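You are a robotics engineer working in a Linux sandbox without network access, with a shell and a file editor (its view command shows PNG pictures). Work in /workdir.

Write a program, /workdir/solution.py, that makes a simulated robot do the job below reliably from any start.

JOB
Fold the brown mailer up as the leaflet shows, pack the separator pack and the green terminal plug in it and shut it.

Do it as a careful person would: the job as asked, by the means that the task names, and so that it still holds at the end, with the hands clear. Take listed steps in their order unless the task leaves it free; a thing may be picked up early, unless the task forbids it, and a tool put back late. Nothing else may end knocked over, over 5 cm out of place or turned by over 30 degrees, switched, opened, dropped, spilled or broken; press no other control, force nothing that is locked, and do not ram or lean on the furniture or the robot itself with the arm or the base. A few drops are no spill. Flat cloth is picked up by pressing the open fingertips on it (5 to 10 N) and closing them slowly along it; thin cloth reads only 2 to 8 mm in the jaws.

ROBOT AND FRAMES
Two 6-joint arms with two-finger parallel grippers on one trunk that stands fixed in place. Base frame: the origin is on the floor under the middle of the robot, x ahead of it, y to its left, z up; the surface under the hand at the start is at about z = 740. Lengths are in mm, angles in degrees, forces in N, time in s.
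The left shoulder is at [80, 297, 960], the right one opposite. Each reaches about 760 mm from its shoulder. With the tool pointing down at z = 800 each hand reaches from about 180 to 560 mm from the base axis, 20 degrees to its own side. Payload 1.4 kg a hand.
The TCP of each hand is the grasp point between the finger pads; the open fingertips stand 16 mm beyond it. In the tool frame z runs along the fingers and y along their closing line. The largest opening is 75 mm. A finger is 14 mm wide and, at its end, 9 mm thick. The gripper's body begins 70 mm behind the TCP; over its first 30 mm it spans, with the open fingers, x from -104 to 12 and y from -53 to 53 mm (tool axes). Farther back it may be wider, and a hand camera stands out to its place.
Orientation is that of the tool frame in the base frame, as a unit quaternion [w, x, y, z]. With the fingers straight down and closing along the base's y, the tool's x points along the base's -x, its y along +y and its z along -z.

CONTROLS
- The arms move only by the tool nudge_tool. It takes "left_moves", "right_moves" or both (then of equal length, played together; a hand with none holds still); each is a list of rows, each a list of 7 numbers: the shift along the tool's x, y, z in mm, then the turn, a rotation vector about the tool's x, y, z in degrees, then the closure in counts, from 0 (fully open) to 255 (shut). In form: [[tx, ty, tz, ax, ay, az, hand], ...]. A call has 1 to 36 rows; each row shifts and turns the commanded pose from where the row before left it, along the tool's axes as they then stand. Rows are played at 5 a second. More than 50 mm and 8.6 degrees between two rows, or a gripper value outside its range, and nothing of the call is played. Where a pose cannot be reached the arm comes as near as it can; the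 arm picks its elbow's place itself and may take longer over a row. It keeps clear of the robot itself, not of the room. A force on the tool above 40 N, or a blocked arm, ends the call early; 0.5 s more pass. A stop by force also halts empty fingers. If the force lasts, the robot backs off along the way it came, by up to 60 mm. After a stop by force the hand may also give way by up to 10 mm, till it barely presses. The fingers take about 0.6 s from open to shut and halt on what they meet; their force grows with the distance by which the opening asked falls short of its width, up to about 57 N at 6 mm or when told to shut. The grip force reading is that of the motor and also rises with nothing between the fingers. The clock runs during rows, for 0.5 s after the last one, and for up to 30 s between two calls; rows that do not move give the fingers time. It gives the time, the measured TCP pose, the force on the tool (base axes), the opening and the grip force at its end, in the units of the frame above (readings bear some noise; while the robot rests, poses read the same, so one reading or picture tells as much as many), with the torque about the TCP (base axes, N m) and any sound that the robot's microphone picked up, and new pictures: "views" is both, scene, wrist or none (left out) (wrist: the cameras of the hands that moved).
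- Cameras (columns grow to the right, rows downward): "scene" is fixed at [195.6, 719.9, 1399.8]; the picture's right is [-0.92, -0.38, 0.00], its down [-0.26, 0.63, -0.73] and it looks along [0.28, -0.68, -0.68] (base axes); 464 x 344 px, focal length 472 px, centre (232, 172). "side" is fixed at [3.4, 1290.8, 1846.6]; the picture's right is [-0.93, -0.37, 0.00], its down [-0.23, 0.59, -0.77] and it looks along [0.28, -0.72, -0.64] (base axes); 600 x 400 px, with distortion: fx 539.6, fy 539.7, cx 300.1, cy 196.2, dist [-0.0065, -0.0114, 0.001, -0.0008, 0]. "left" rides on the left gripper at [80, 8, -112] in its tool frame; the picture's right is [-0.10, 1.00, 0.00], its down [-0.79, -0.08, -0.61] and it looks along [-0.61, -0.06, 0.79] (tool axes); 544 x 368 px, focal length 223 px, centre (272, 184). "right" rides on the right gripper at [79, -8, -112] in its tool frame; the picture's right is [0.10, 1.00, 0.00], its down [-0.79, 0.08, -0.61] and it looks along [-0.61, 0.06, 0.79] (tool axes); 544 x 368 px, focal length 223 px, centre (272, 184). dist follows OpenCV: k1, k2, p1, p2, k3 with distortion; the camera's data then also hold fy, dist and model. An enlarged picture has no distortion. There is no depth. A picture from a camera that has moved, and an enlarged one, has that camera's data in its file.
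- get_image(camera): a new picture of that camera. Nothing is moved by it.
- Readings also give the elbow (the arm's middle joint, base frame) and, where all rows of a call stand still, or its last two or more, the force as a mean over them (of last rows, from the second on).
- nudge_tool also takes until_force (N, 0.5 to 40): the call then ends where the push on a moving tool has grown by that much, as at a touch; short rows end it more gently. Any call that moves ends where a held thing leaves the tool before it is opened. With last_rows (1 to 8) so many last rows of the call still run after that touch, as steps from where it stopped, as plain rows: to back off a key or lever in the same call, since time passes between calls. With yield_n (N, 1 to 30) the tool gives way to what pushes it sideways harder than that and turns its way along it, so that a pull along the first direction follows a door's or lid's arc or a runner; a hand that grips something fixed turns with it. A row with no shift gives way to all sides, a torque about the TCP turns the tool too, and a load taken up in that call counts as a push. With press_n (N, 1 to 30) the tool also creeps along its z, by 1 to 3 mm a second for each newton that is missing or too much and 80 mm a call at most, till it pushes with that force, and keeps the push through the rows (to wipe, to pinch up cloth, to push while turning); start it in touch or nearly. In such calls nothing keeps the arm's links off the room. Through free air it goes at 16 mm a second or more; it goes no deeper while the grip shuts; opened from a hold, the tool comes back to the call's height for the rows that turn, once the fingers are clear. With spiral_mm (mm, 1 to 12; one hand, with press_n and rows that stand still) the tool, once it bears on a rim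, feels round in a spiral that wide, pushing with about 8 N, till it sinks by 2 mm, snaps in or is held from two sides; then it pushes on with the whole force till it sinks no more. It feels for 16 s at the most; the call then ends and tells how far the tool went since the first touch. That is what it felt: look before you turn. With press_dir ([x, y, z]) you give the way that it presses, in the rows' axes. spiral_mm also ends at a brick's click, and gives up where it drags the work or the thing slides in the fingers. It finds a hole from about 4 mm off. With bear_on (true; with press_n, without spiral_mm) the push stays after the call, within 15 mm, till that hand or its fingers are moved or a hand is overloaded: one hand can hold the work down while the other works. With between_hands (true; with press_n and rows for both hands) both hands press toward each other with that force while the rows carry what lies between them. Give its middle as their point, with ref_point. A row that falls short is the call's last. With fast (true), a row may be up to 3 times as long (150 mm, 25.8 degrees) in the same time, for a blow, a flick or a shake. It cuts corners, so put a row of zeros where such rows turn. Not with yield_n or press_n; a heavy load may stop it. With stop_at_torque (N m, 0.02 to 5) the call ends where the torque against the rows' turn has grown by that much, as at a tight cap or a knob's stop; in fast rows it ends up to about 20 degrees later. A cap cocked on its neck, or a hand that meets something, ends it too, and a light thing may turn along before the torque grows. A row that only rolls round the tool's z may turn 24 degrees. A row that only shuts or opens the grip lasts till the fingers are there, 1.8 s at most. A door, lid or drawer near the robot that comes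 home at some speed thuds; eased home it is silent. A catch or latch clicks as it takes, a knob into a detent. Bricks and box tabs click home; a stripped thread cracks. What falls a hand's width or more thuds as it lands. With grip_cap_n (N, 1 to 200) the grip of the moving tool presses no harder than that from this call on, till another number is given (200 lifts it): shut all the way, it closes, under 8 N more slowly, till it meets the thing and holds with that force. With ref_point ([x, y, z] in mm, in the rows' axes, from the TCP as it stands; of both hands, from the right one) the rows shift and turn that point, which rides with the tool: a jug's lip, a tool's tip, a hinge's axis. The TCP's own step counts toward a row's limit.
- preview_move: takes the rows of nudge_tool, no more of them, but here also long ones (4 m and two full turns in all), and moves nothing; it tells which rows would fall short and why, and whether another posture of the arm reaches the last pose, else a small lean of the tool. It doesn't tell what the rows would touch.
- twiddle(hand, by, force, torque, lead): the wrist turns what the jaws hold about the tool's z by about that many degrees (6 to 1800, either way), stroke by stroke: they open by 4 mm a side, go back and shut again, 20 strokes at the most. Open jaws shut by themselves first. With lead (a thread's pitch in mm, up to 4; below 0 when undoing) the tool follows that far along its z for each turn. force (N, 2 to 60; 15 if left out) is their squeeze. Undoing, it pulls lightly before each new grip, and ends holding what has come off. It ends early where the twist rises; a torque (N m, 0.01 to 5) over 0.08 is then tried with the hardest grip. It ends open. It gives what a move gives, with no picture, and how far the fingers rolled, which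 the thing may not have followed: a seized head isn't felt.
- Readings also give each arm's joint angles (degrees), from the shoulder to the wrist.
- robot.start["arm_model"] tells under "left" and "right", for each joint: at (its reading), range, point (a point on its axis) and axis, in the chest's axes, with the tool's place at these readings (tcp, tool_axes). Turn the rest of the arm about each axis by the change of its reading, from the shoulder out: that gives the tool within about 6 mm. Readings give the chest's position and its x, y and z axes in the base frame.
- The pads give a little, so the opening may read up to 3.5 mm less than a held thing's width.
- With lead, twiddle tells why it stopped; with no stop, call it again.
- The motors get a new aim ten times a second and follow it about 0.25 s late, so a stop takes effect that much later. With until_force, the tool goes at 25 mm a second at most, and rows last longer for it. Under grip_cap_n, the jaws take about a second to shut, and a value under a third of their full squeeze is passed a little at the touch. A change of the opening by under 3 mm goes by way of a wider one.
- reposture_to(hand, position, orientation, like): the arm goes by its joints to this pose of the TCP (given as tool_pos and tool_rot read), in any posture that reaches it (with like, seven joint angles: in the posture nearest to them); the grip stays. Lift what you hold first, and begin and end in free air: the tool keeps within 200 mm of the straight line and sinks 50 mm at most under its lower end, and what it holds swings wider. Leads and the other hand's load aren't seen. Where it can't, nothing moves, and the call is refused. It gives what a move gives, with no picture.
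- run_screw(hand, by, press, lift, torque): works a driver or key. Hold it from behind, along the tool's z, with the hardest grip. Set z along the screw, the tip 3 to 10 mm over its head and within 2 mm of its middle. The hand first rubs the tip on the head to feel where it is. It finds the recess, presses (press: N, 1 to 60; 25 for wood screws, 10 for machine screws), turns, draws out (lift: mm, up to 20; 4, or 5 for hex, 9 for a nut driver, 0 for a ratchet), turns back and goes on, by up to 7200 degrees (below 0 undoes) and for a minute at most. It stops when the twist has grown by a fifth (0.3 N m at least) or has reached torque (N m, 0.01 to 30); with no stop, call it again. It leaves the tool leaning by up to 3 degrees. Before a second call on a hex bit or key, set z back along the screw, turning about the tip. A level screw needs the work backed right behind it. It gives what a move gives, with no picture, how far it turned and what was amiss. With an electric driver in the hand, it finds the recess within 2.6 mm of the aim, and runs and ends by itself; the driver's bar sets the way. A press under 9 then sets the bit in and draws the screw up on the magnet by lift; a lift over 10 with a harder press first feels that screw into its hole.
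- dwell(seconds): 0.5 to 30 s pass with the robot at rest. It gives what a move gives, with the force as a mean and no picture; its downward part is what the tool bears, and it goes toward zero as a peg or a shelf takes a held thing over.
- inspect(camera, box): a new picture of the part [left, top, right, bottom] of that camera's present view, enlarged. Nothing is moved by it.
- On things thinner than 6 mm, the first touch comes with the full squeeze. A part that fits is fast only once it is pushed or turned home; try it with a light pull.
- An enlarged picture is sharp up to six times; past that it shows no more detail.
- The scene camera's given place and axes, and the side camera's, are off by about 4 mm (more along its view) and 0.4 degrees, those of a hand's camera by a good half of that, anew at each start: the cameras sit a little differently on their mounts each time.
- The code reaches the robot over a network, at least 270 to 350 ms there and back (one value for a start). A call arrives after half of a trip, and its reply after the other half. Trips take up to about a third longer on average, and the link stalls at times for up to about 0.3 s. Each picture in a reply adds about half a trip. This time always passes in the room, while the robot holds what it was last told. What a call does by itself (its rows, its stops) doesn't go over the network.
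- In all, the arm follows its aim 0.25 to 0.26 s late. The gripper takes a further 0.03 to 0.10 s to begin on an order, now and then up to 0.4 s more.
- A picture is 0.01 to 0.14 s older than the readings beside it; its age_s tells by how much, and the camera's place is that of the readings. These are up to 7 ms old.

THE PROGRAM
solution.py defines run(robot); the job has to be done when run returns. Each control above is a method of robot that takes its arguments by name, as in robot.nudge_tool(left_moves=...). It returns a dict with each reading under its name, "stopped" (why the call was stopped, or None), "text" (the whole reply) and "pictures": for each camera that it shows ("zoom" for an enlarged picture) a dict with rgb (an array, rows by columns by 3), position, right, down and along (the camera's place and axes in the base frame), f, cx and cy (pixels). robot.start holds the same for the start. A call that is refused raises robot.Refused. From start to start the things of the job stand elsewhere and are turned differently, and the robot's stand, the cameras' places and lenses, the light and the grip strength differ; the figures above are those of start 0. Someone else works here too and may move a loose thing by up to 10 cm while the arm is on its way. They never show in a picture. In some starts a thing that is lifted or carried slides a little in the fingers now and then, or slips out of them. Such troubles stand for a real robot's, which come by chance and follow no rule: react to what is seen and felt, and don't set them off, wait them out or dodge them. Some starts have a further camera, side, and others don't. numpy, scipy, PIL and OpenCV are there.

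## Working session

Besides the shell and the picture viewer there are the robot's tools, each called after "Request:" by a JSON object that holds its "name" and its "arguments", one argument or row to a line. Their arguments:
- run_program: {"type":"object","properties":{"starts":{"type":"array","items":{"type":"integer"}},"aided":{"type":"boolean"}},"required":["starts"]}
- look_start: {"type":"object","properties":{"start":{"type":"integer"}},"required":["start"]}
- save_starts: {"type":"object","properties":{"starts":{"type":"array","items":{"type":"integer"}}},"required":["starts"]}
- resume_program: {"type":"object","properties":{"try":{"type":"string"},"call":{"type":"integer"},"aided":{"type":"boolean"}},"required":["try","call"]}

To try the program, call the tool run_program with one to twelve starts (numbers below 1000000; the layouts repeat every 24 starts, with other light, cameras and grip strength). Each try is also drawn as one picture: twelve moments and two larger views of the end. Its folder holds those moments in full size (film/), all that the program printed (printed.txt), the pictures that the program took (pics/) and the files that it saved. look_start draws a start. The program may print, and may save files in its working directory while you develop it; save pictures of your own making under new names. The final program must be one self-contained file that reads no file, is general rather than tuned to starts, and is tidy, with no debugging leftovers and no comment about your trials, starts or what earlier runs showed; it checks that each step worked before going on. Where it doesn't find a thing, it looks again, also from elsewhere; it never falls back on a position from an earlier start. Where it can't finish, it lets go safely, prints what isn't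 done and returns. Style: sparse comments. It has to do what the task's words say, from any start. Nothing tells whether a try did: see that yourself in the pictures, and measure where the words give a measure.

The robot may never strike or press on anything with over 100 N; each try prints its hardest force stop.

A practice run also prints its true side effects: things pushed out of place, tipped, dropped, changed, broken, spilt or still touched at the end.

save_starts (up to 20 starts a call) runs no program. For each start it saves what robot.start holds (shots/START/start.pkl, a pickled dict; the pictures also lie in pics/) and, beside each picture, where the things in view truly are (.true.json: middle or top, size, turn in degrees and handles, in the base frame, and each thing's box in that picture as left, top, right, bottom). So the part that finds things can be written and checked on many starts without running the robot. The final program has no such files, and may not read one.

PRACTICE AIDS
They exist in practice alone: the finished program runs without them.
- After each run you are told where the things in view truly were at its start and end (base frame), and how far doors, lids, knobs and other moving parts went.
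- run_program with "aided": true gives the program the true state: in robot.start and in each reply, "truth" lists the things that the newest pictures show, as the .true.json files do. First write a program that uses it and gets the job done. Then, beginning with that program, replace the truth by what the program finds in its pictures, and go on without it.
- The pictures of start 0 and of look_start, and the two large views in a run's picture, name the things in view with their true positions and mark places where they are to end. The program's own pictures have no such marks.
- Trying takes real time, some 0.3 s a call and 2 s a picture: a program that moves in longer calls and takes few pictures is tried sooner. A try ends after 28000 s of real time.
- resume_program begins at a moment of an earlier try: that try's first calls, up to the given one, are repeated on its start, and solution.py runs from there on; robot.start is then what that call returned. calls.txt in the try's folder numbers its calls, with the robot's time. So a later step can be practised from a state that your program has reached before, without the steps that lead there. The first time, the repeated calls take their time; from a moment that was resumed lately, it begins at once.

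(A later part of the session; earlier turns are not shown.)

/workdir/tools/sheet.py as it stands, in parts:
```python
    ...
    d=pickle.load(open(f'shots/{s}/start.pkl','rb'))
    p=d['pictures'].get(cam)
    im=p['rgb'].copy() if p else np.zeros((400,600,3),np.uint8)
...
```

Request:
{"name": "run_program", "arguments": {
  "starts": [7],
  "aided": true
}}

```text
start 7: the program ran to its end; ended at 5 s after 10 calls; force stops 0; side effects: none; picture: runs/003_start7/film.png
truly, at the start (base frame, mm): brown mailer middle [469.0, -5.0, 741.0], turned 144.0 degrees; separator pack middle [357.0, 368.0, 749.0], turned 137.0 degrees; brown mailer inside top [467.0, -9.0, 742.0], turned 144.0 degrees; green terminal plug middle [442.0, -306.0, 749.0], turned 157.0 degrees; brown mailer right inner wall middle [322.0, 99.0, 741.0], turned to 0.0 degrees (shut 90.0, open 0.0); brown mailer right front ear middle [430.0, 123.0, 741.0], turned to -0.0 degrees (shut 90.0, open 0.0); brown mailer right wall top middle [348.0, 81.0, 741.0], turned to 0.0 degrees (shut 90.0, open 0.0); brown mailer right lid wing middle [290.0, -83.0, 741.0], turned to 0.0 degrees (shut 90.0, open 0.0); brown mailer right outer wall middle [375.0, 62.0, 741.0], turned to -0.0 degrees (shut 90.0, open 0.0); brown mailer lid middle [372.0, -140.0, 741.0], turned to -0.0 degrees (shut 90.0, open 0.0); brown mailer tuck flap middle [326.0, -205.0, 741.0], turned to -0.0 degrees (shut 90.0, open 0.0); brown mailer right back ear middle [334.0, -10.0, 741.0], turned to 0.0 degrees (shut 90.0, open 0.0); brown mailer back wall middle [420.0, -73.0, 741.0], turned to -0.0 degrees (shut 90.0, open 0.0); brown mailer left lid wing middle [453.0, -199.0, 741.0], turned to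 0.0 degrees (shut 90.0, open 0.0); brown mailer front wall middle [517.0, 62.0, 741.0], turned to 0.0 degrees (shut 90.0, open 0.0); brown mailer left back ear middle [508.0, -134.0, 741.0], turned to 0.0 degrees (shut 90.0, open 0.0)
truly, at the end (base frame, mm): brown mailer middle [469.0, -5.0, 741.0], turned 144.0 degrees; separator pack middle [357.0, 368.0, 749.0], turned 137.0 degrees; brown mailer inside top [467.0, -9.0, 742.0], turned 144.0 degrees; green terminal plug middle [442.0, -306.0, 749.0], turned 157.0 degrees; brown mailer right inner wall middle [322.0, 99.0, 741.0], turned to 0.0 degrees (shut 90.0, open 0.0); brown mailer right front ear middle [430.0, 123.0, 741.0], turned to -0.0 degrees (shut 90.0, open 0.0); brown mailer right wall top middle [348.0, 81.0, 741.0], turned to 0.0 degrees (shut 90.0, open 0.0); brown mailer right lid wing middle [290.0, -83.0, 741.0], turned to 0.0 degrees (shut 90.0, open 0.0); brown mailer right outer wall middle [375.0, 62.0, 741.0], turned to -0.0 degrees (shut 90.0, open 0.0); brown mailer lid middle [372.0, -140.0, 741.0], turned to -0.0 degrees (shut 90.0, open 0.0); brown mailer tuck flap middle [326.0, -205.0, 741.0], turned to -0.0 degrees (shut 90.0, open 0.0); brown mailer right back ear middle [334.0, -10.0, 741.0], turned to 0.0 degrees (shut 90.0, open 0.0); brown mailer back wall middle [420.0, -73.0, 741.0], turned to -0.0 degrees (shut 90.0, open 0.0); brown mailer left lid wing middle [453.0, -199.0, 741.0], turned to 0.0 degrees (shut 90.0, open 0.0); brown mailer front wall middle [517.0, 62.0, 741.0], turned to 0.0 degrees (shut 90.0, open 0.0); brown mailer left back ear middle [508.0, -134.0, 741.0], turned to 0.0 degrees (shut 90.0, open 0.0)
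truly, parts that move: brown mailer right inner wall turns from 90 (shut) to 0 (open) degrees: 0 at the start, 0 to 0 on the way, 0 at the end; brown mailer right front ear turns from 90 (shut) to 0 (open) degrees: -0 at the start, -0 to -0 on the way, -0 at the end; brown mailer right wall top turns from 90 (shut) to 0 (open) degrees: 0 at the start, 0 to 0 on the way, 0 at the end; brown mailer right lid wing turns from 90 (shut) to 0 (open) degrees: 0 at the start, 0 to 0 on the way, 0 at the end; brown mailer right outer wall turns from 90 (shut) to 0 (open) degrees: -0 at the start, -0 to -0 on the way, -0 at the end; brown mailer lid turns from 90 (shut) to 0 (open) degrees: -0 at the start, -0 to -0 on the way, -0 at the end; brown mailer tuck flap turns from 90 (shut) to 0 (open) degrees: -0 at the start, -0 to -0 on the way, -0 at the end; brown mailer right back ear turns from 90 (shut) to 0 (open) degrees: 0 at the start, 0 to 0 on the way, 0 at the end
 'f': 1625.6, 'cx': 15.3, 'cy': 591.7, 'age_s': 0.063, 'rgb': (344, 464, 3)}
3.44 times; it has an f, cx and cy of its own {'position': array([  51.5, -636.8, 1407.8]), 'right': array([ 0.8157, -0.5784,  0.    ]), 'down': array([-0.3747, -0.5285, -0.7618]), 'along': array([ 0.4406,  0.6214, -0.6478]), 'f': 1625.6, 'cx': -294.3, 'cy': 522.9, 'age_s': 0.097, 'rgb': (344, 464, 3)}
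3.82 times; it has an f, cx and cy of its own {'position': array([  51.5, -636.8, 1407.8]), 'right': array([ 0.8157, -0.5784,  0.    ]), 'down': array([-0.3747, -0.5285, -0.7618]), 'along': array([ 0.4406,  0.6214, -0.6478]), 'f': 1806.3, 'cx': 48.5, 'cy': 389.9, 'age_s': 0.084, 'rgb': (344, 464, 3)}
3.82 times; it has an f, cx and cy of its own {'position': array([  51.5, -636.8, 1407.8]), 'right': array([ 0.8157, -0.5784,  0.    ]), 'down': array([-0.3747, -0.5285, -0.7618]), 'along': array([ 0.4406,  0.6214, -0.6478]), 'f': 1806.3, 'cx': -276.4, 'cy': 275.2, 'age_s': 0.062, 'rgb': (344, 464, 3)}
2.15 times; it has an f, cx and cy of its own {'position': array([  51.5, -636.8, 1407.8]), 'right': array([ 0.8157, -0.5784,  0.    ]), 'down': array([-0.3747, -0.5285, -0.7618]), 'along': array([ 0.4406,  0.6214, -0.6478]), 'f': 1016.0, 'cx': 268.6, 'cy': 68.8, 'age_s': 0.095, 'rgb': (344, 464, 3)}
4.30 times; it has an f, cx and cy of its own {'position': array([  51.5, -636.8, 1407.8]), 'right': array([ 0.8157, -0.5784,  0.    ]), 'down': array([-0.3747, -0.5285, -0.7618]), 'along': array([ 0.4406,  0.6214, -0.6478]), 'f': 2032.0, 'cx': 530.8, 'cy': 137.6, 'age_s': 0.083, 'rgb': (344, 464, 3)}
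4.30 times; it has an f, cx and cy of its own {'position': array([  51.5, -636.8, 1407.8]), 'right': array([ 0.8157, -0.5784,  0.    ]), 'down': array([-0.3747, -0.5285, -0.7618]), 'along': array([ 0.4406,  0.6214, -0.6478]), 'f': 2032.0, 'cx': 79.3, 'cy': 137.6, 'age_s': 0.06, 'rgb': (344, 464, 3)}
4.30 times; it has an f, cx and cy of its own {'position': array([  51.5, -636.8, 1407.8]), 'right': array([ 0.8157, -0.5784,  0.    ]), 'down': array([-0.3747, -0.5285, -0.7618]), 'along': array([ 0.4406,  0.6214, -0.6478]), 'f': 2032.0, 'cx': 530.8, 'cy': -184.9, 'age_s': 0.057, 'rgb': (344, 464, 3)}
4.30 times; it has an f, cx and cy of its own {'position': array([  51.5, -636.8, 1407.8]), 'right': array([ 0.8157, -0.5784,  0.    ]), 'down': array([-0.3747, -0.5285, -0.7618]), 'along': array([ 0.4406,  0.6214, -0.6478]), 'f': 2032.0, 'cx': 79.3, 'cy': -184.9, 'age_s': 0.041, 'rgb': (344, 464, 3)}
```

```bash
cd /workdir; ls -R runs/003_start7; cat runs/003_start7/printed.txt | head -c 5000; cat runs/003_start7/calls.txt; python3 - <<'E'
import glob,numpy as np
from PIL import Image
fs=sorted(glob.glob('runs/003_start7/pics/*zoom*.png'))
ims=[np.array(Image.open(f).convert('RGB').resize((928,688),Image.LANCZOS)) for f in fs]
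Image.fromarray(np.vstack([np.hstack(ims[1:3]),np.hstack(ims[3:5])])).save('view/a.png')
Image.fromarray(np.vstack([np.hstack(ims[6:8]),np.hstack(ims[8:10])])).save('view/b.png')
E
```

```text
runs/003_start7:
calls.txt
film
film.png
pics
printed.txt
solution.py

runs/003_start7/film:
00_0s.png
01_0s.png
02_0s.png
03_0s.png
04_0s.png
05_0s.png
06_5s.png
07_5s.png
08_5s.png
09_5s.png
10_5s.png
11_5s.png

runs/003_start7/pics:
000_left.json
000_left.png
000_right.json
000_right.png
000_scene.json
000_scene.png
000_side.json
000_side.png
001_zoom.json
001_zoom.png
002_zoom.json
002_zoom.png
003_zoom.json
003_zoom.png
004_zoom.json
004_zoom.png
005_zoom.json
005_zoom.png
006_zoom.json
006_zoom.png
007_zoom.json
007_zoom.png
008_zoom.json
008_zoom.png
009_zoom.json
009_zoom.png
010_zoom.json
010_zoom.png
[{'name': 'brown mailer', 'centre': [469.0, -5.0, 741.0], 'size': [171.0, 107.0, 2.0], 'yaw': 144.0, 'tilt': 0, 'foot_top_z': [740.0, 742.0]}, {'name': 'separator pack', 'centre': [357.0, 368.0, 749.0], 'size': [72.0, 44.0, 18.0], 'yaw': 137.0, 'tilt': 0, 'foot_top_z': [740.0, 758.0]}, {'name': 'brown mailer inside', 'top': [467.0, -9.0, 742.0], 'size': [132.0, 81.0], 'yaw': 144.0}, {'name': 'green terminal plug', 'centre': [442.0, -306.0, 749.0], 'size': [61.0, 24.0, 18.0], 'yaw': 157.0, 'tilt': 0, 'foot_top_z': [740.0, 758.0]}, {'name': 'brown mailer right inner wall', 'centre': [322.0, 99.0, 741.0], 'handles': [[305.0, 112.0, 741.0]], 'moves': 'turns', 'axis': [0.58, 0.81, 0.0], 'pivot': [346.0, 82.0, 741.0], 'now': 0.0, 'shut_open': [90.0, 0.0]}, {'name': 'brown mailer right front ear', 'centre': [430.0, 123.0, 741.0], 'handles': [[413.0, 131.0, 741.0]], 'moves': 'turns', 'axis': [0.58, 0.81, 0.0], 'pivot': [450.0, 112.0, 741.0], 'now': -0.0, 'shut_open': [90.0, 0.0]}, {'name':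 'brown mailer right wall top', 'centre': [348.0, 81.0, 741.0], 'moves': 'turns', 'axis': [0.58, 0.81, 0.0], 'pivot': [350.0, 79.0, 741.0], 'now': 0.0, 'shut_open': [90.0, 0.0]}, {'name': 'brown mailer right lid wing', 'centre': [290.0, -83.0, 741.0], 'handles': [[267.0, -79.0, 741.0]], 'moves': 'turns', 'axis': [0.58, 0.81, 0.0], 'pivot': [310.0, -94.0, 741.0], 'now': 0.0, 'shut_open': [90.0, 0.0]}, {'name': 'brown mailer right outer wall', 'centre': [375.0, 62.0, 741.0], 'moves': 'turns', 'axis': [0.58, 0.81, 0.0], 'pivot': [399.0, 45.0, 741.0], 'now': -0.0, 'shut_open': [90.0, 0.0]}, {'name': 'brown mailer lid', 'centre': [372.0, -140.0, 741.0], 'moves': 'turns', 'axis': [-0.81, 0.58, 0.0], 'pivot': [403.0, -98.0, 741.0], 'now': -0.0, 'shut_open': [90.0, 0.0]}, {'name': 'brown mailer tuck flap', 'centre': [326.0, -205.0, 741.0], 'handles': [[315.0, -220.0, 741.0]], 'moves': 'turns', 'axis': [-0.81, 0.58, 0.0], 'pivot': [342.0, -183.0, 741.0], 'now': -0.0, 'shut_open': [90.0, 0.0]}, {'name': 'brown mailer right back ear', 'centre': [334.0, -10.0, 741.0], 'handles': [[322.0, 4.0, 741.0]], 'moves': 'turns', 'axis': [0.58, 0.81, 0.0], 'pivot': [352.0, -25.0, 741.0], 'now': 0.0, 'shut_open': [90.0, 0.0]}, {'name': 'brown mailer back wall', 'centre': [420.0, -73.0, 741.0], 'moves': 'turns', 'axis': [-0.81, 0.58, 0.0], 'pivot': [438.0, -49.0, 741.0], 'now': -0.0, 'shut_open': [90.0, 0.0]}, {'name': 'brown mailer left lid wing', 'centre': [453.0, -199.0, 741.0], 'handles': [[464.0, -221.0, 741.0]], 'moves': 'turns', 'axis': [-0.58, -0.81, 0.0], 'pivot': [436.0, -185.0, 741.0], 'now': 0.0, 'shut_open': [90.0, 0.0]}, {'name': 'brown mailer front wall', 'centre': [517.0, 62.0, 741.0], 'moves': 'turns', 'axis': [0.81, -0.58, 0.0], 'pivot': [500.0, 38.0, 741.0], 'now': 0.0, 'shut_open':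 [90.0, 0.0]}, {'name': 'brown mailer left back ear', 'centre': [508.0, -134.0, 741.0], 'handles': [[525.0, -141.0, 741.0]], 'moves': 'turns', 'axis': [-0.58, -0.81, 0.0], 'pivot': [488.0, -122.0, 741.0], 'now': 0.0, 'shut_open': [90.0, 0.0]}]
['Refused', 'start']
2.58 times; it has an f, cx and cy of its own {'position': array([  51.5, -636.8, 1407.8]), 'right': array([ 0.8157, -0.5784,  0.    ]), 'down': array([-0.3747, -0.5285, -0.7618]), 'along': array([ 0.4406,  0.6214, -0.6478]), 'f': 1218.2, 'cx': -20.6, 'cy': 443.4, 'age_s': 0.05, 'rgb': (344, 464, 3)}
3.44 times; it has an f, cx and cy of its own {'position': array([  51.5, -636.8, 1407.8]), 'right': array([ 0.8157, -0.5784,  0.    ]), 'down': array([-0.3747, -0.5285, -0.7618]), 'along': array([ 0.4406,  0.6214, -0.6478]), 'f': 1625.6, 'cx': 15.3, 'cy': 591.7, 'age_s': 0.063, 'rgb': (344, 464, 3)}
3.44 times; it has an f, cx and cy of its own {'position': array([  51.5, -636.8, 1407.8]), 'right': array([ 0.8157, -0.5784,  0.    ]), 'down': array([-0.3747, -0.5285, -0.7618]), 'along': array([ 0.4406,  0.6214, -0.6478]), 'f': 1625.6, 'cx': -294.3, 'cy': 522.9, 'age_s': 0.097, 'rgb': (344, 464, 3)}
3.82 times; it has an f, cx and cy of its own {'position': array([  51.5, -636.8, 1407.8]), 'right': array([ 0.8157, -0.5784,  0.    ]), 'down': array([-0.3747, -0.5285, -0.7618]), 'along': array([ 0.4406,  0.6214, -0.6478]), 'f': 1806.3, 'cx': 48.5, 'cy': 389.9, 'age_s': 0.084, 'rgb': (344, 464, 3)}
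3.82 times; it has an f, cx and cy of its own {'position': array([  51.5, -636.8, 1407.8]), 'right': array([ 0.8157, -0.5784,  0.    ]), 'down': array([-0.3747, -0.5285, -0.7618]), 'along': array([ 0.4406,  0.6214, -0.6478]), 'f': 1806.3, 'cx': -276.4, 'cy': 275.2, 'age_s': 0.062, 'rgb': (344, 464, 3)}
2.15 times; it has an f, cx and cy of its own {'position': array([  51.5, -636.8, 1407.8]), 'right': array([ 0.8157, -0.5784,  0.    ]), 'down': array([-0.3747, -0.5285, -0.7618]), 'along': array([ 0.4406,  0.6214, -0.6478]), 'f': 1016.0, 'cx': 268.6, 'cy': 68.8, 'age_s': 0.095, 'rgb': (344, 464, 3)}
4.30 times; it has an f, cx and cy of its own {'position': array([  51.5, -636.8, 1407.8]), 'right': array([ 0.8157,1 0.2 s inspect
2 0.7 s inspect
3 1.2 s inspect
4 1.7 s inspect
5 2.2 s inspect
6 2.7 s inspect
7 3.2 s inspect
8 3.7 s inspect
9 4.3 s inspect
10 4.7 s inspect
```

View /workdir/view/a.png

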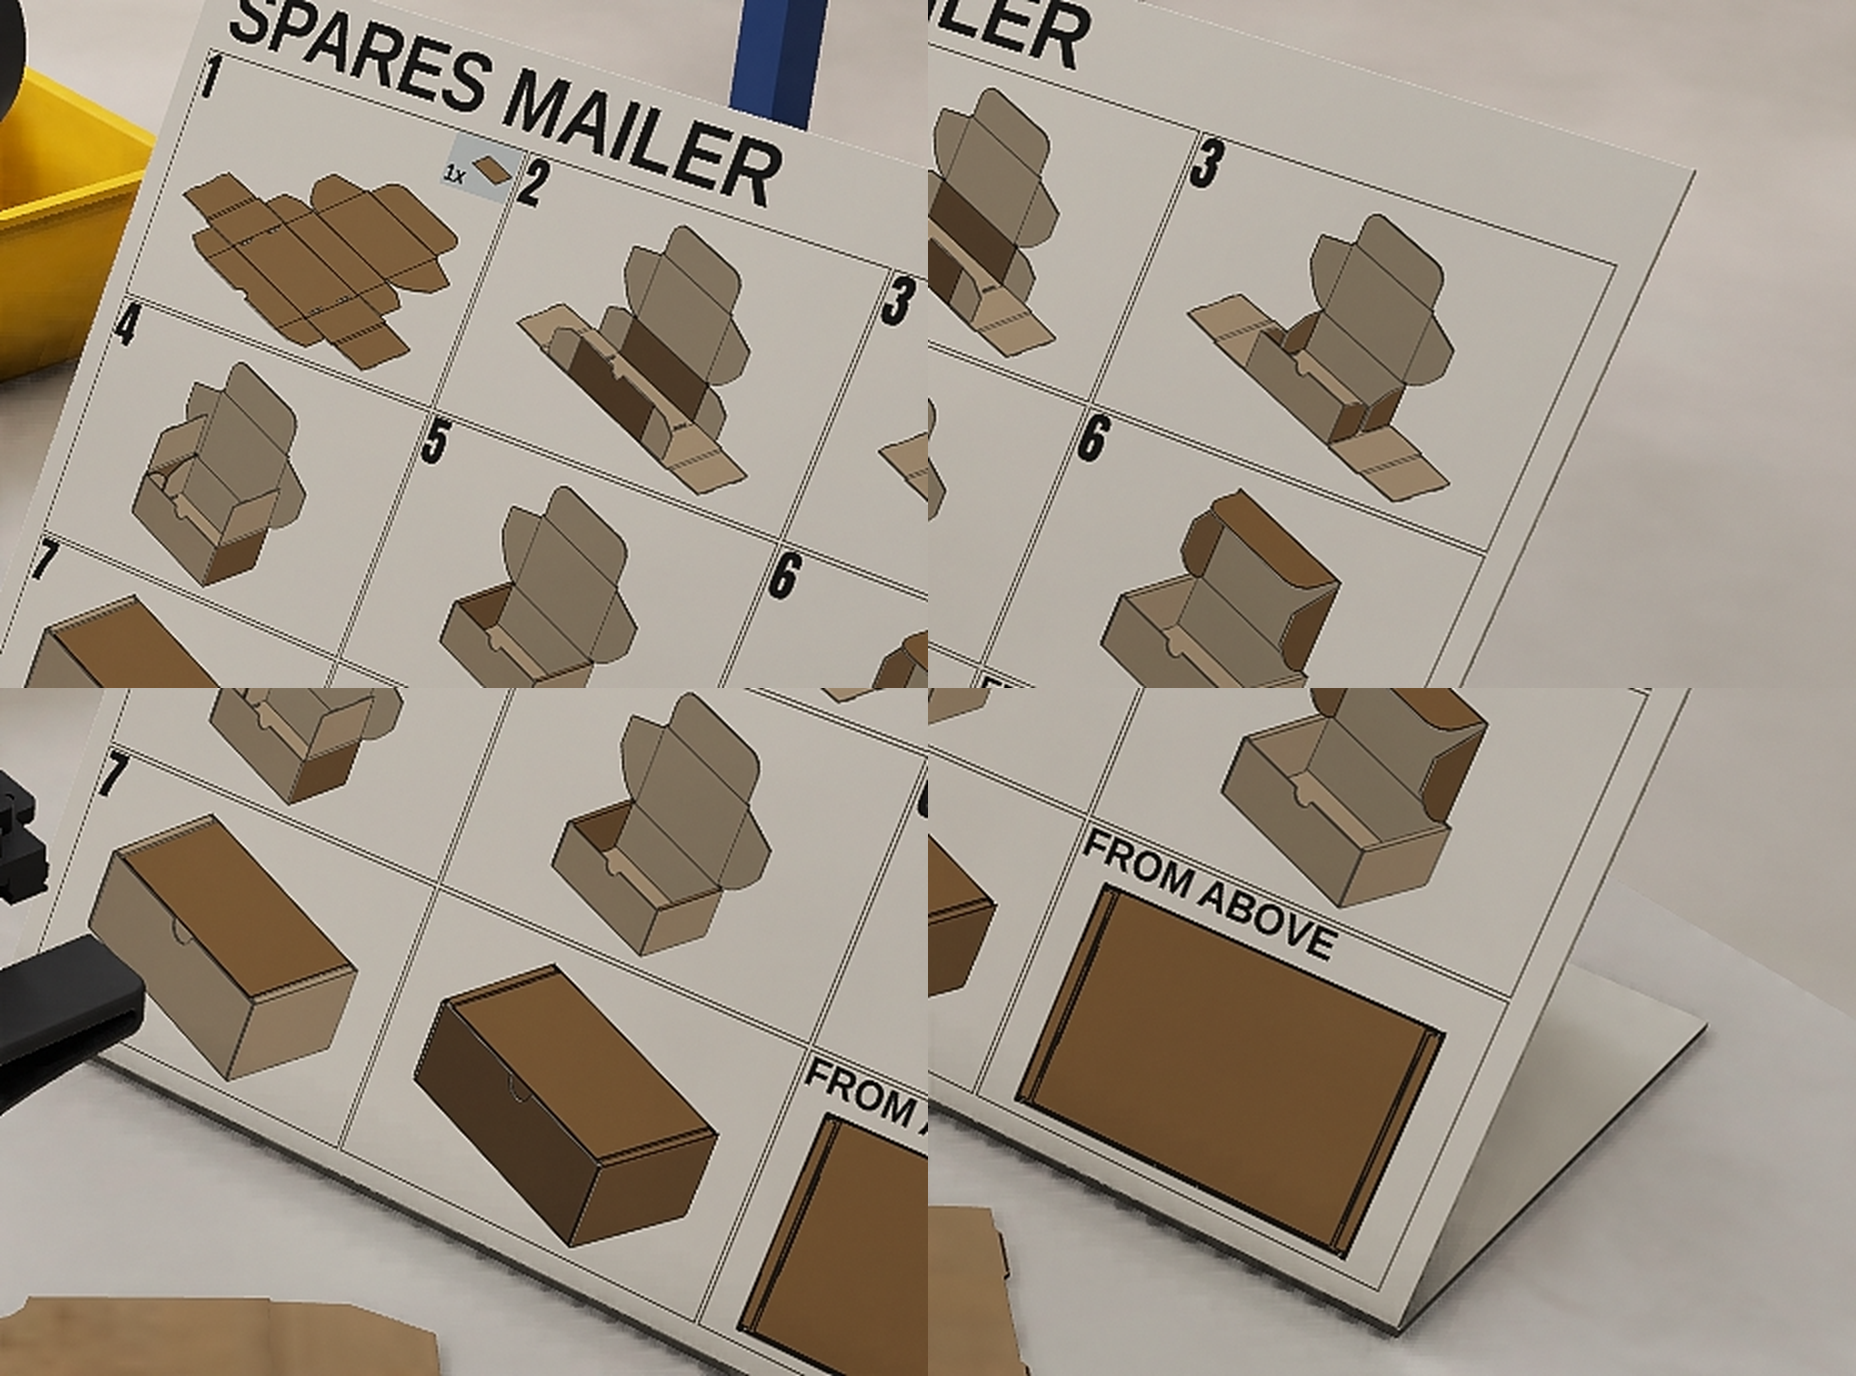

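View /workdir/view/b.png

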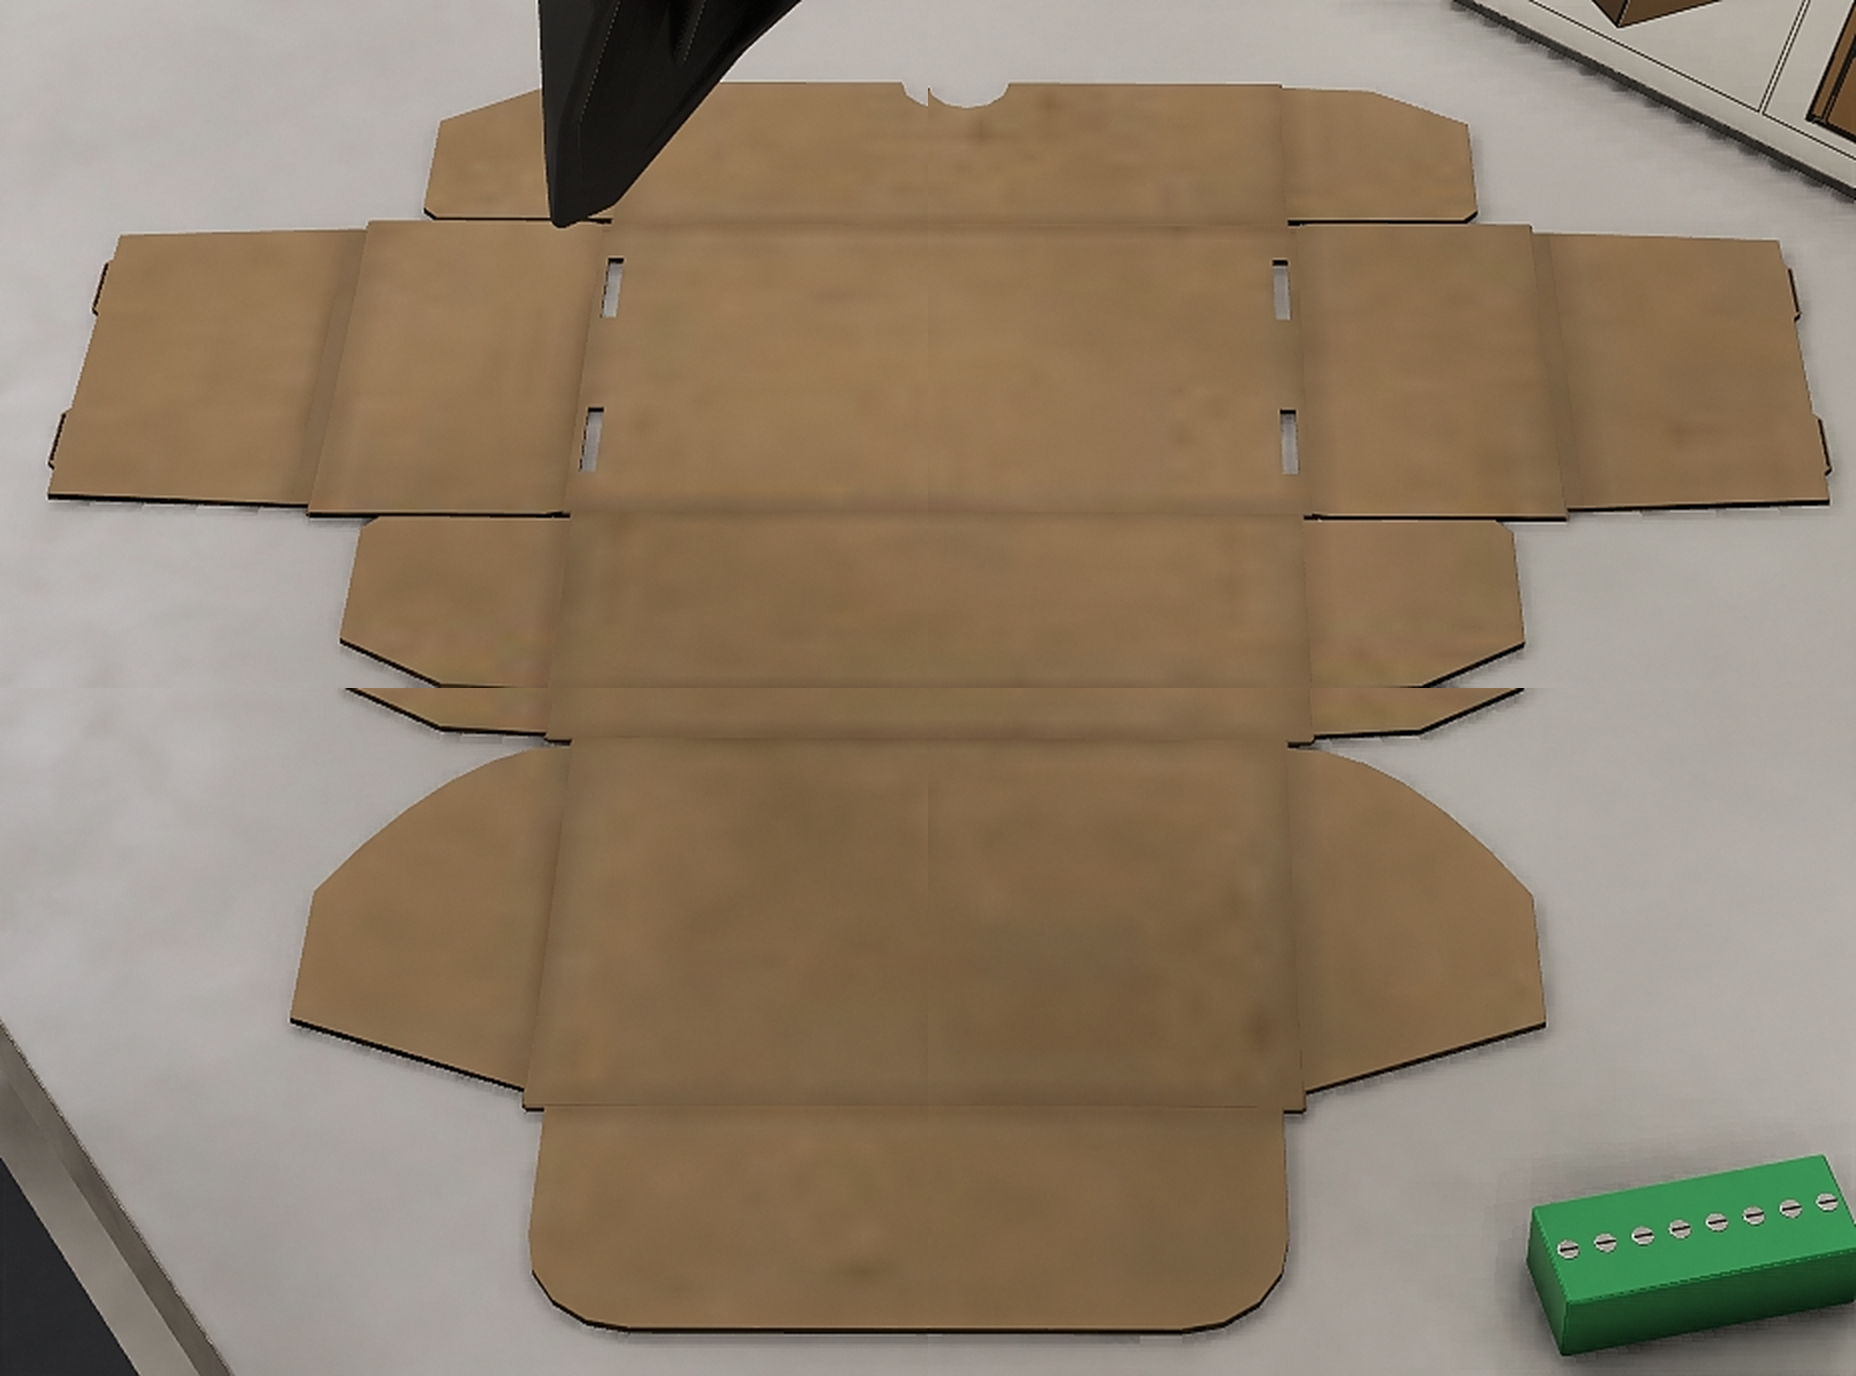

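```bash
cd /workdir; cat > tools/geo.py <<'E'
import json,glob,numpy as np,cv2
from PIL import Image
acc={}
for f in glob.glob('shots/*/pics/*.true.json'):
    th={t['name']:t for t in json.load(open(f))['things']}
    if 'brown mailer front wall' not in th: continue
    allT={}
    for g in glob.glob(f.rsplit('/',1)[0]+'/*.true.json'):
        for t in json.load(open(g))['things']: allT[t['name']]=t
    if 'brown mailer' not in allT: continue
    m=allT['brown mailer']; a=np.radians(m['yaw']); R=np.array([[np.cos(a),-np.sin(a)],[np.sin(a),np.cos(a)]])
    for n,t in allT.items():
        for k in ('centre','pivot','handles','top'):
            if k in t and 'mailer' in n:
                p=np.array(t[k]).ravel()[:2]-m['centre'][:2]
                acc.setdefault((n,k),[]).append(R.T@p)
for k in sorted(acc): print(k,np.round(np.mean(acc[k],0),1),np.round(np.std(acc[k],0),1))
c=np.array([469,-5.]);a=np.radians(144.3)
R=np.array([[np.cos(a),-np.sin(a)],[np.sin(a),np.cos(a)]])
S=4
u,v=np.meshgrid(np.arange(-225,225,1/S),np.arange(300,-130,-1/S))
P=np.stack([u,v],-1)@R.T+c; P=np.dstack([P,np.full(u.shape,742.)])
out=np.zeros(u.shape+(3,),np.uint8)
for i in (7,8,9,10):
    j=json.load(open(f'runs/003_start7/pics/{i:03d}_zoom.json')); im=np.array(Image.open(f'runs/003_start7/pics/{i:03d}_zoom.png').convert('RGB'))
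    d=P-j['position']; z=d@j['along']; x=d@j['right']/z*j['f']+j['cx']-.5; y=d@j['down']/z*j['f']+j['cy']-.5
    w=cv2.remap(im,x.astype('f4'),y.astype('f4'),cv2.INTER_CUBIC); ok=(x>1)&(x<462)&(y>1)&(y<342)
    out[ok]=w[ok]
Image.fromarray(out).save('view/rect.png')
E
python3 tools/geo.py
```

```text
('brown mailer', 'centre') [0. 0.] [0. 0.]
('brown mailer back wall', 'centre') [-0.2 83.6] [0.7 0.4]
('brown mailer back wall', 'pivot') [-0.1 53.4] [0.6 0.3]
('brown mailer front wall', 'centre') [  0.1 -83.1] [0.5 0.4]
('brown mailer front wall', 'pivot') [ -0.1 -53.4] [0.4 0.5]
('brown mailer inside', 'top') [-0.1  4.1] [0.5 0.3]
('brown mailer left back ear', 'centre') [-106.9   81.7] [0.6 0.7]
('brown mailer left back ear', 'handles') [-125.1   77.7] [0.5 0.7]
('brown mailer left back ear', 'pivot') [-83.6  83.8] [0.6 0.7]
('brown mailer left front ear', 'centre') [-106.9  -81.8] [0.6 0.5]
('brown mailer left front ear', 'handles') [-124.9  -78. ] [0.4 0.7]
('brown mailer left front ear', 'pivot') [-83.3 -84. ] [0.4 0.6]
('brown mailer left inner wall', 'centre') [-180.2   -0.2] [0.5 0.6]
('brown mailer left inner wall', 'handles') [-201.9   -0.4] [0.5 1. ]
('brown mailer left inner wall', 'pivot') [-150.7   -0.3] [0.3 0.7]
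('brown mailer left lid wing', 'centre') [-100.1  167. ] [0.9 0.6]
('brown mailer left lid wing', 'handles') [-121.5  177.6] [0.9 0.7]
('brown mailer left lid wing', 'pivot') [-77.5 165.1] [0.9 0.5]
('brown mailer left outer wall', 'centre') [-116.3   -0. ] [0.3 0.7]
('brown mailer left outer wall', 'pivot') [-85.7  -0.2] [0.3 0.6]
('brown mailer left wall top', 'centre') [-148.4   -0.3] [0.4 0.8]
('brown mailer left wall top', 'pivot') [-146.    -0.2] [0.4 0.7]
('brown mailer lid', 'centre') [ -0.  165.9] [1.  0.2]
('brown mailer lid', 'pivot') [ -0.2 113.4] [0.8 0.4]
('brown mailer right back ear', 'centre') [106.7  82.1] [0.7 0.6]
('brown mailer right back ear', 'handles') [124.8  78.2] [0.6 0.8]
('brown mailer right back ear', 'pivot') [83.3 84.1] [0.6 0.5]
('brown mailer right front ear', 'centre') [107.  -81.7] [0.4 0.8]
('brown mailer right front ear', 'handles') [125.1 -77.8] [0.5 0.7]
('brown mailer right front ear', 'pivot') [ 83.5 -84. ] [0.6 0.5]
('brown mailer right inner wall', 'centre') [180.    0.2] [0.4 1. ]
('brown mailer right inner wall', 'handles') [2.02e+02 1.00e-01] [0.3 1.2]
('brown mailer right inner wall', 'pivot') [150.6   0.2] [0.3 1. ]
('brown mailer right lid wing', 'centre') [ 99.5 167.4] [1.  0.6]
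('brown mailer right lid wing', 'handles') [121.1 178. ] [1.3 0.8]
('brown mailer right lid wing', 'pivot') [ 77.2 165.2] [1.  0.6]
('brown mailer right outer wall', 'centre') [115.9  -0. ] [0.4 0.7]
('brown mailer right outer wall', 'pivot') [85.7  0.2] [0.4 0.6]
('brown mailer right wall top', 'centre') [148.2   0.2] [0.4 0.9]
('brown mailer right wall top', 'pivot') [145.8   0.2] [0.5 0.9]
('brown mailer tuck flap', 'centre') [ -0.4 245. ] [1.4 0.5]
('brown mailer tuck flap', 'handles') [ -0.5 264.2] [1.7 0.3]
('brown mailer tuck flap', 'pivot') [ -0.5 218. ] [1.3 0.5]
```

View /workdir/view/rect.png

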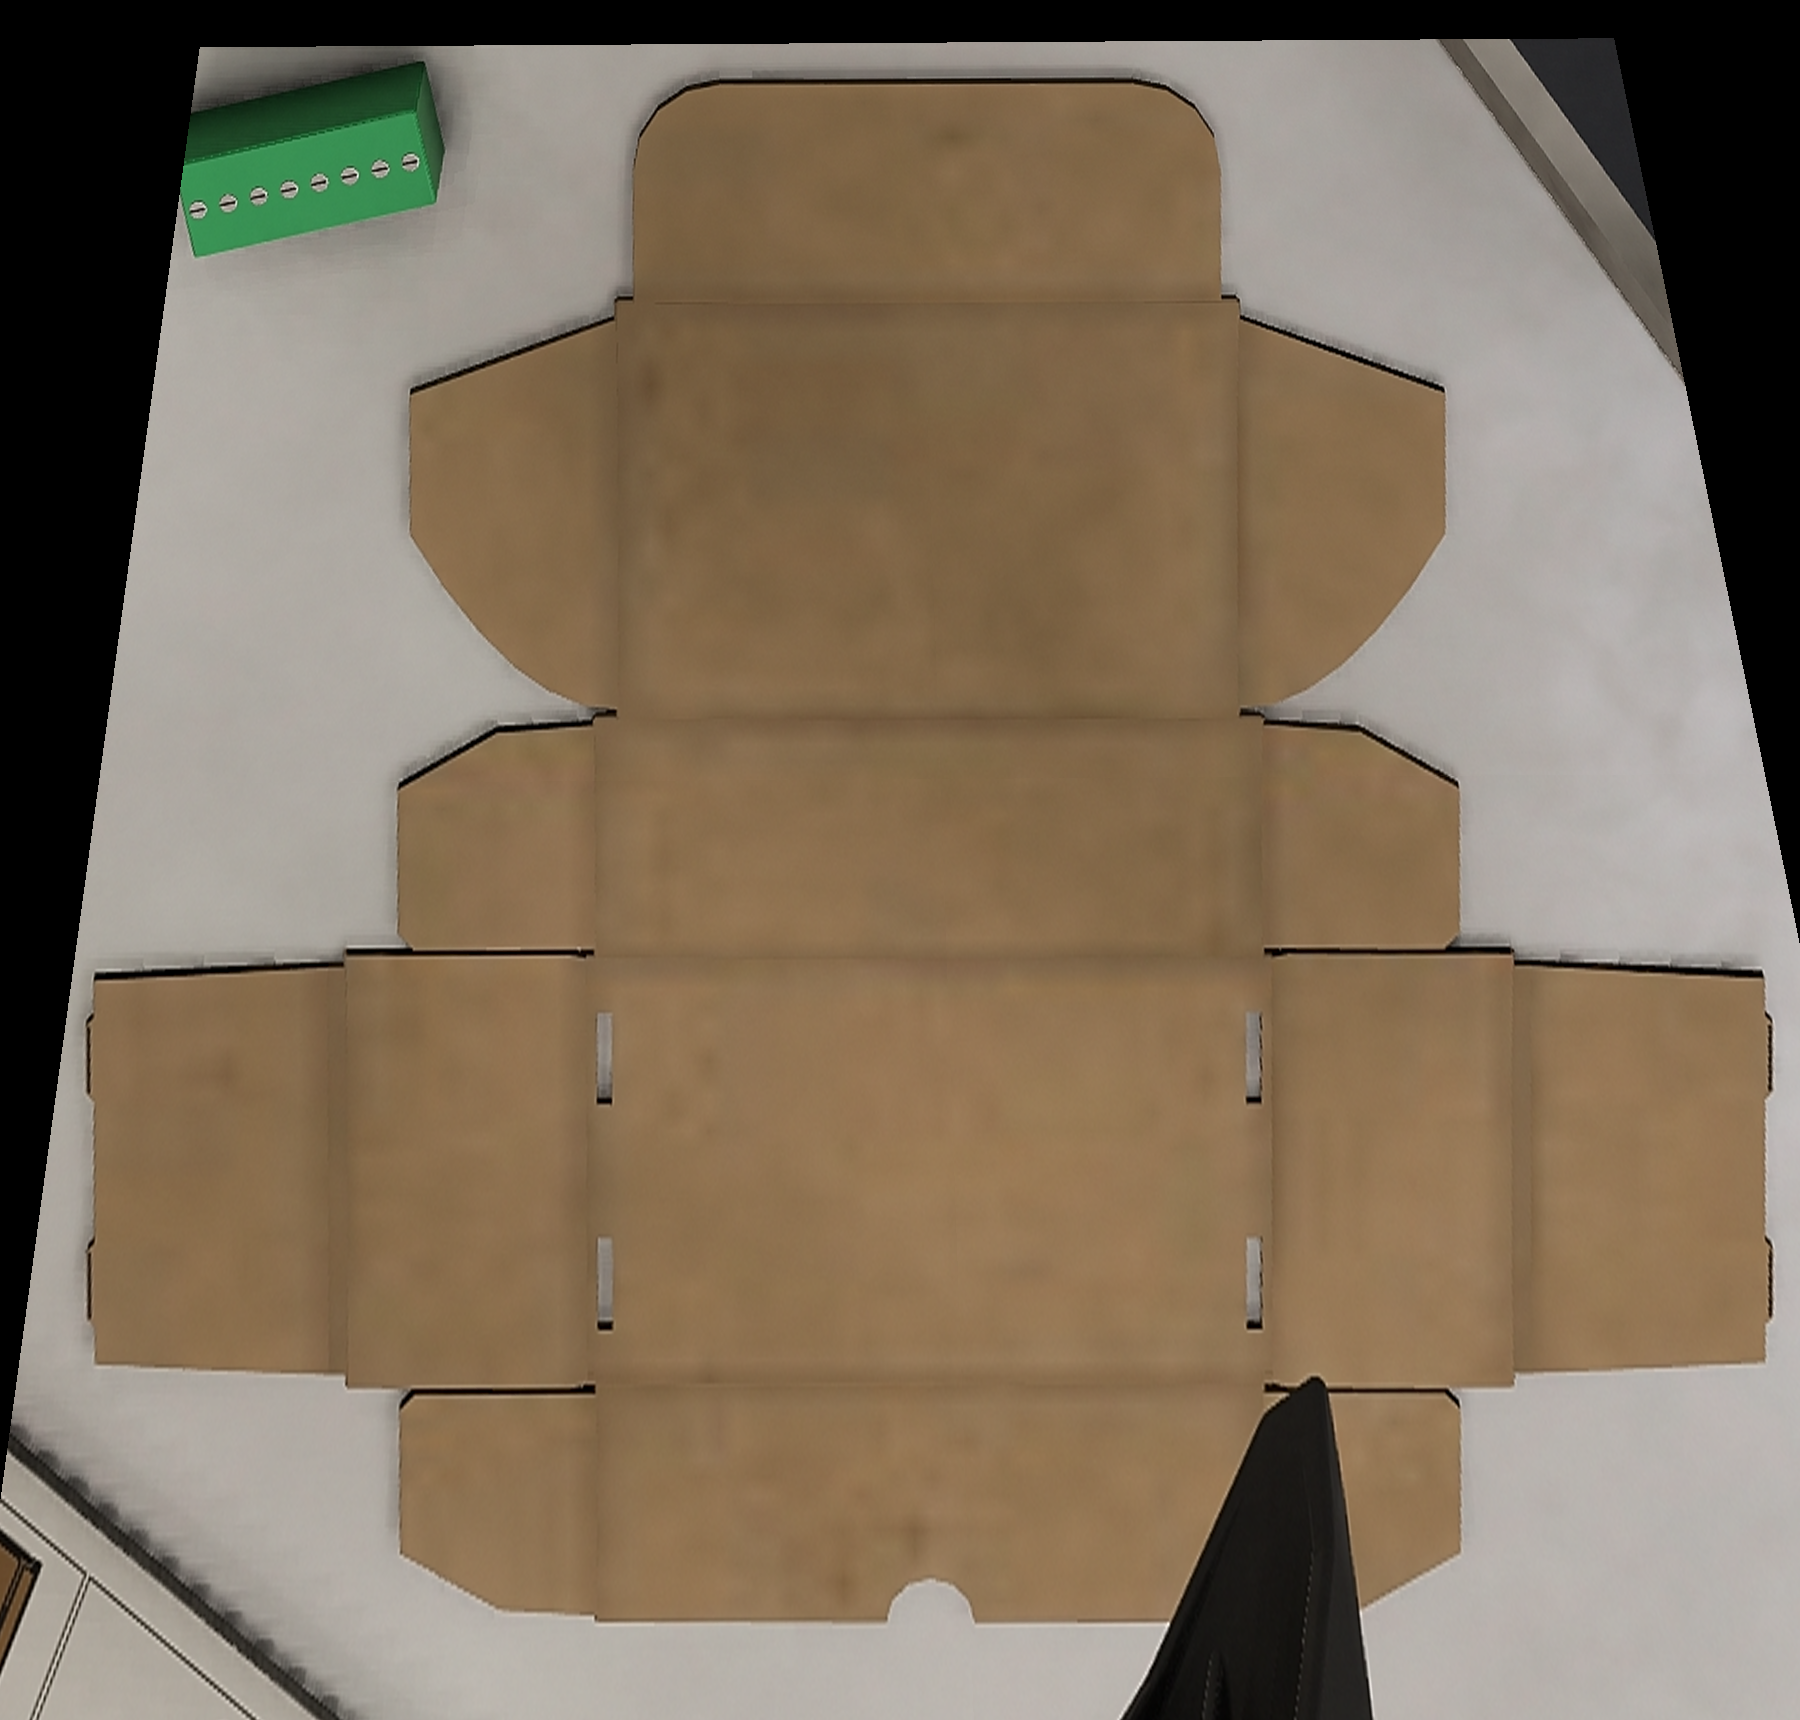

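```bash
cd /workdir
cat > lib.py <<'E'
import numpy as np, json
from scipy.spatial.transform import Rotation as Rot
np.set_printoptions(precision=1,suppress=True,linewidth=200)
def rv(v): return Rot.from_rotvec(np.radians(v)).as_matrix()
def logr(R): return np.degrees(Rot.from_matrix(R).as_rotvec())
def quat(q): return Rot.from_quat([q[1],q[2],q[3],q[0]]).as_matrix()
def toquat(R):
    q=Rot.from_matrix(R).as_quat(); return [q[3],q[0],q[1],q[2]]
DOWN=np.diag([-1.,1,-1])
def Rz(a): return rv([0,0,a])
def Rx(a): return rv([a,0,0])
def Ry(a): return rv([0,a,0])
def unit(v): v=np.asarray(v,float); return v/np.linalg.norm(v)
def project(pic,P):
    d=np.asarray(P,float)-pic['position']; z=d@pic['along']
    return np.stack([d@pic['right']/z*pic['f']+pic['cx'],d@pic['down']/z*pic['f']+pic['cy']],-1)
class Bot:
    def __init__(s,robot):
        s.r=robot; s.last=robot.start; s.cmd={}; s.grip={}; s.n=0
        for h in ('left','right'):
            s.cmd[h]=s.pose(h); s.grip[h]=int(np.clip(255*(1-s.last[h+'_grip_width']/75),0,255))
    def pose(s,h): return np.array(s.last[h+'_tool_pos']),quat(s.last[h+'_tool_rot'])
    def rows(s,h,pts,step,ang=8,grip=None):
        p,R=s.cmd[h]; out=[]; g=s.grip[h] if grip is None else grip
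        for q,Q in pts:
            q=np.array(q,float); Q=R if Q is None else Q
            w=logr(R.T@Q); n=int(max(1,np.ceil(np.linalg.norm(q-p)/step),np.ceil(np.linalg.norm(w)/ang)))
            d=(q-p)/n
            for i in range(n):
                out.append([*map(float,R.T@d),*map(float,w/n),g]); R=R@rv(w/n)
            p=q
        s.cmd[h]=(p,R); s.grip[h]=g
        return out
    def go(s,h,p,R=None,step=30,grip=None,wait=0,**k):
        return s.path(h,[(p,R)],step,grip,wait,**k)
    def path(s,h,pts,step=30,grip=None,wait=0,**k):
        rows=s.rows(h,pts,step,grip=grip)+[[0]*6+[s.grip[h]]]*wait
        for i in range(0,len(rows),36):
            s.last=s.r.nudge_tool(**{h+'_moves':rows[i:i+36]},**k); s.n+=1
            if s.last['stopped']: print('STOP',s.n,s.last['stopped']); break
        return s.last
    def show(s,h,tag=''):
        p,R=s.pose(h); c,C=s.cmd[h]
        print(s.n,tag,h[0],'t',s.last['time_s'],'p',p,'p-c',p-c,'dR',logr(R@C.T),'F',np.array(s.last[h+'_force']),'w',s.last[h+'_grip_width'],'q',np.array(s.last[h+'_joint angles'])[[0,1,3,4,5,6]].round())
    def zoom(s,P,r,cam='scene'):
        pic=s.r.start['pictures'][cam] if cam not in getattr(s,'cams',{}) else s.cams[cam]
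        c=project(pic,P); k=r*pic['f']/((np.array(P)-pic['position'])@pic['along']); H,W=pic['rgb'].shape[:2]
        kx=k*W/H; x=np.clip(c[0],kx,W-kx); y=np.clip(c[1],k,H-k)
        s.n+=1
        return s.r.inspect(camera=cam,box=[int(max(0,x-kx)),int(max(0,y-k)),int(min(W,x+kx)),int(min(H,y+k))])
def truth(r): return {t['name'].replace('brown mailer ',''):t for t in r.get('truth',[])}
def angles(r):
    T=truth(r); m=T.get('brown mailer',{})
    return str((m.get('centre'),m.get('yaw'),m.get('tilt')))+' '+' '.join(f"{''.join(w[0] for w in n.split())}={t['now']:.0f}" for n,t in sorted(T.items()) if 'now' in t and abs(t['now'])>0.5)
E
cat > solution.py <<'E'
import sys,time; sys.path.insert(0,'/workdir')
from lib import *
def run(robot):
    b=Bot(robot); t0=time.time()
    cam=robot.start['pictures']['scene']
    h='left'
    P=np.array([380,150,830.])
    b.go(h,P,DOWN); b.show(h); print(b.last['text'],time.time()-t0)
    for i in range(3):
        b.go(h,P); b.show(h,'same')
    for d in ([2,0,0],[4,0,0],[6,0,0],[8,0,0],[6,0,0],[4,0,0],[2,0,0],[0,0,0],[0,0,2],[0,0,4],[0,0,6],[0,0,8],[0,0,10],[0,0,8],[0,0,6],[0,0,4],[0,0,2],[0,0,0]):
        b.go(h,P+d); b.show(h,str(d))
    print(time.time()-t0)
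    v=unit(P+[0,0,30]-cam['position']); az=np.degrees(np.arctan2(v[1],v[0])); el=np.degrees(np.arcsin(-v[2]))
    print(az,el)
    for roll,g in ((0,0),(0,255),(90,255),(90,0),(-90,0)):
        Q=rv(np.cross([0,0,1],unit([v[0],v[1],0]))*el*0.9)@Rz(az+90+roll)@DOWN
        print(robot.preview_move(left_moves=[[*map(float,b.cmd[h][1].T@(P-b.cmd[h][0])),*map(float,logr(b.cmd[h][1].T@Q)),0]])['text'])
        b.go(h,P,Q,grip=g,wait=3); b.show(h)
        p,R=b.pose(h)
        b.zoom(p+R@[-20,0,-50],120); b.zoom(p+R@[0,0,-10],55)
        print(time.time()-t0)
    robot.get_image(camera='left')
E
cat > tools/mont.py <<'E'
import sys,glob,numpy as np,cv2
from PIL import Image
# mont.py out cols scale files...
out,cols,sc=sys.argv[1],int(sys.argv[2]),float(sys.argv[3]); fs=sys.argv[4:]
W,H=int(464*sc),int(344*sc); ims=[]
for f in fs:
    im=np.array(Image.open(f).convert('RGB').resize((W,H),Image.LANCZOS))
    cv2.putText(im,f.split('/')[-1][:-4],(4,14),0,0.5,(255,0,0),1); ims.append(im)
while len(ims)%cols: ims.append(ims[0]*0)
Image.fromarray(np.vstack([np.hstack(ims[i:i+cols]) for i in range(0,len(ims),cols)])).save(out)
E
```

```text
(no output)
```

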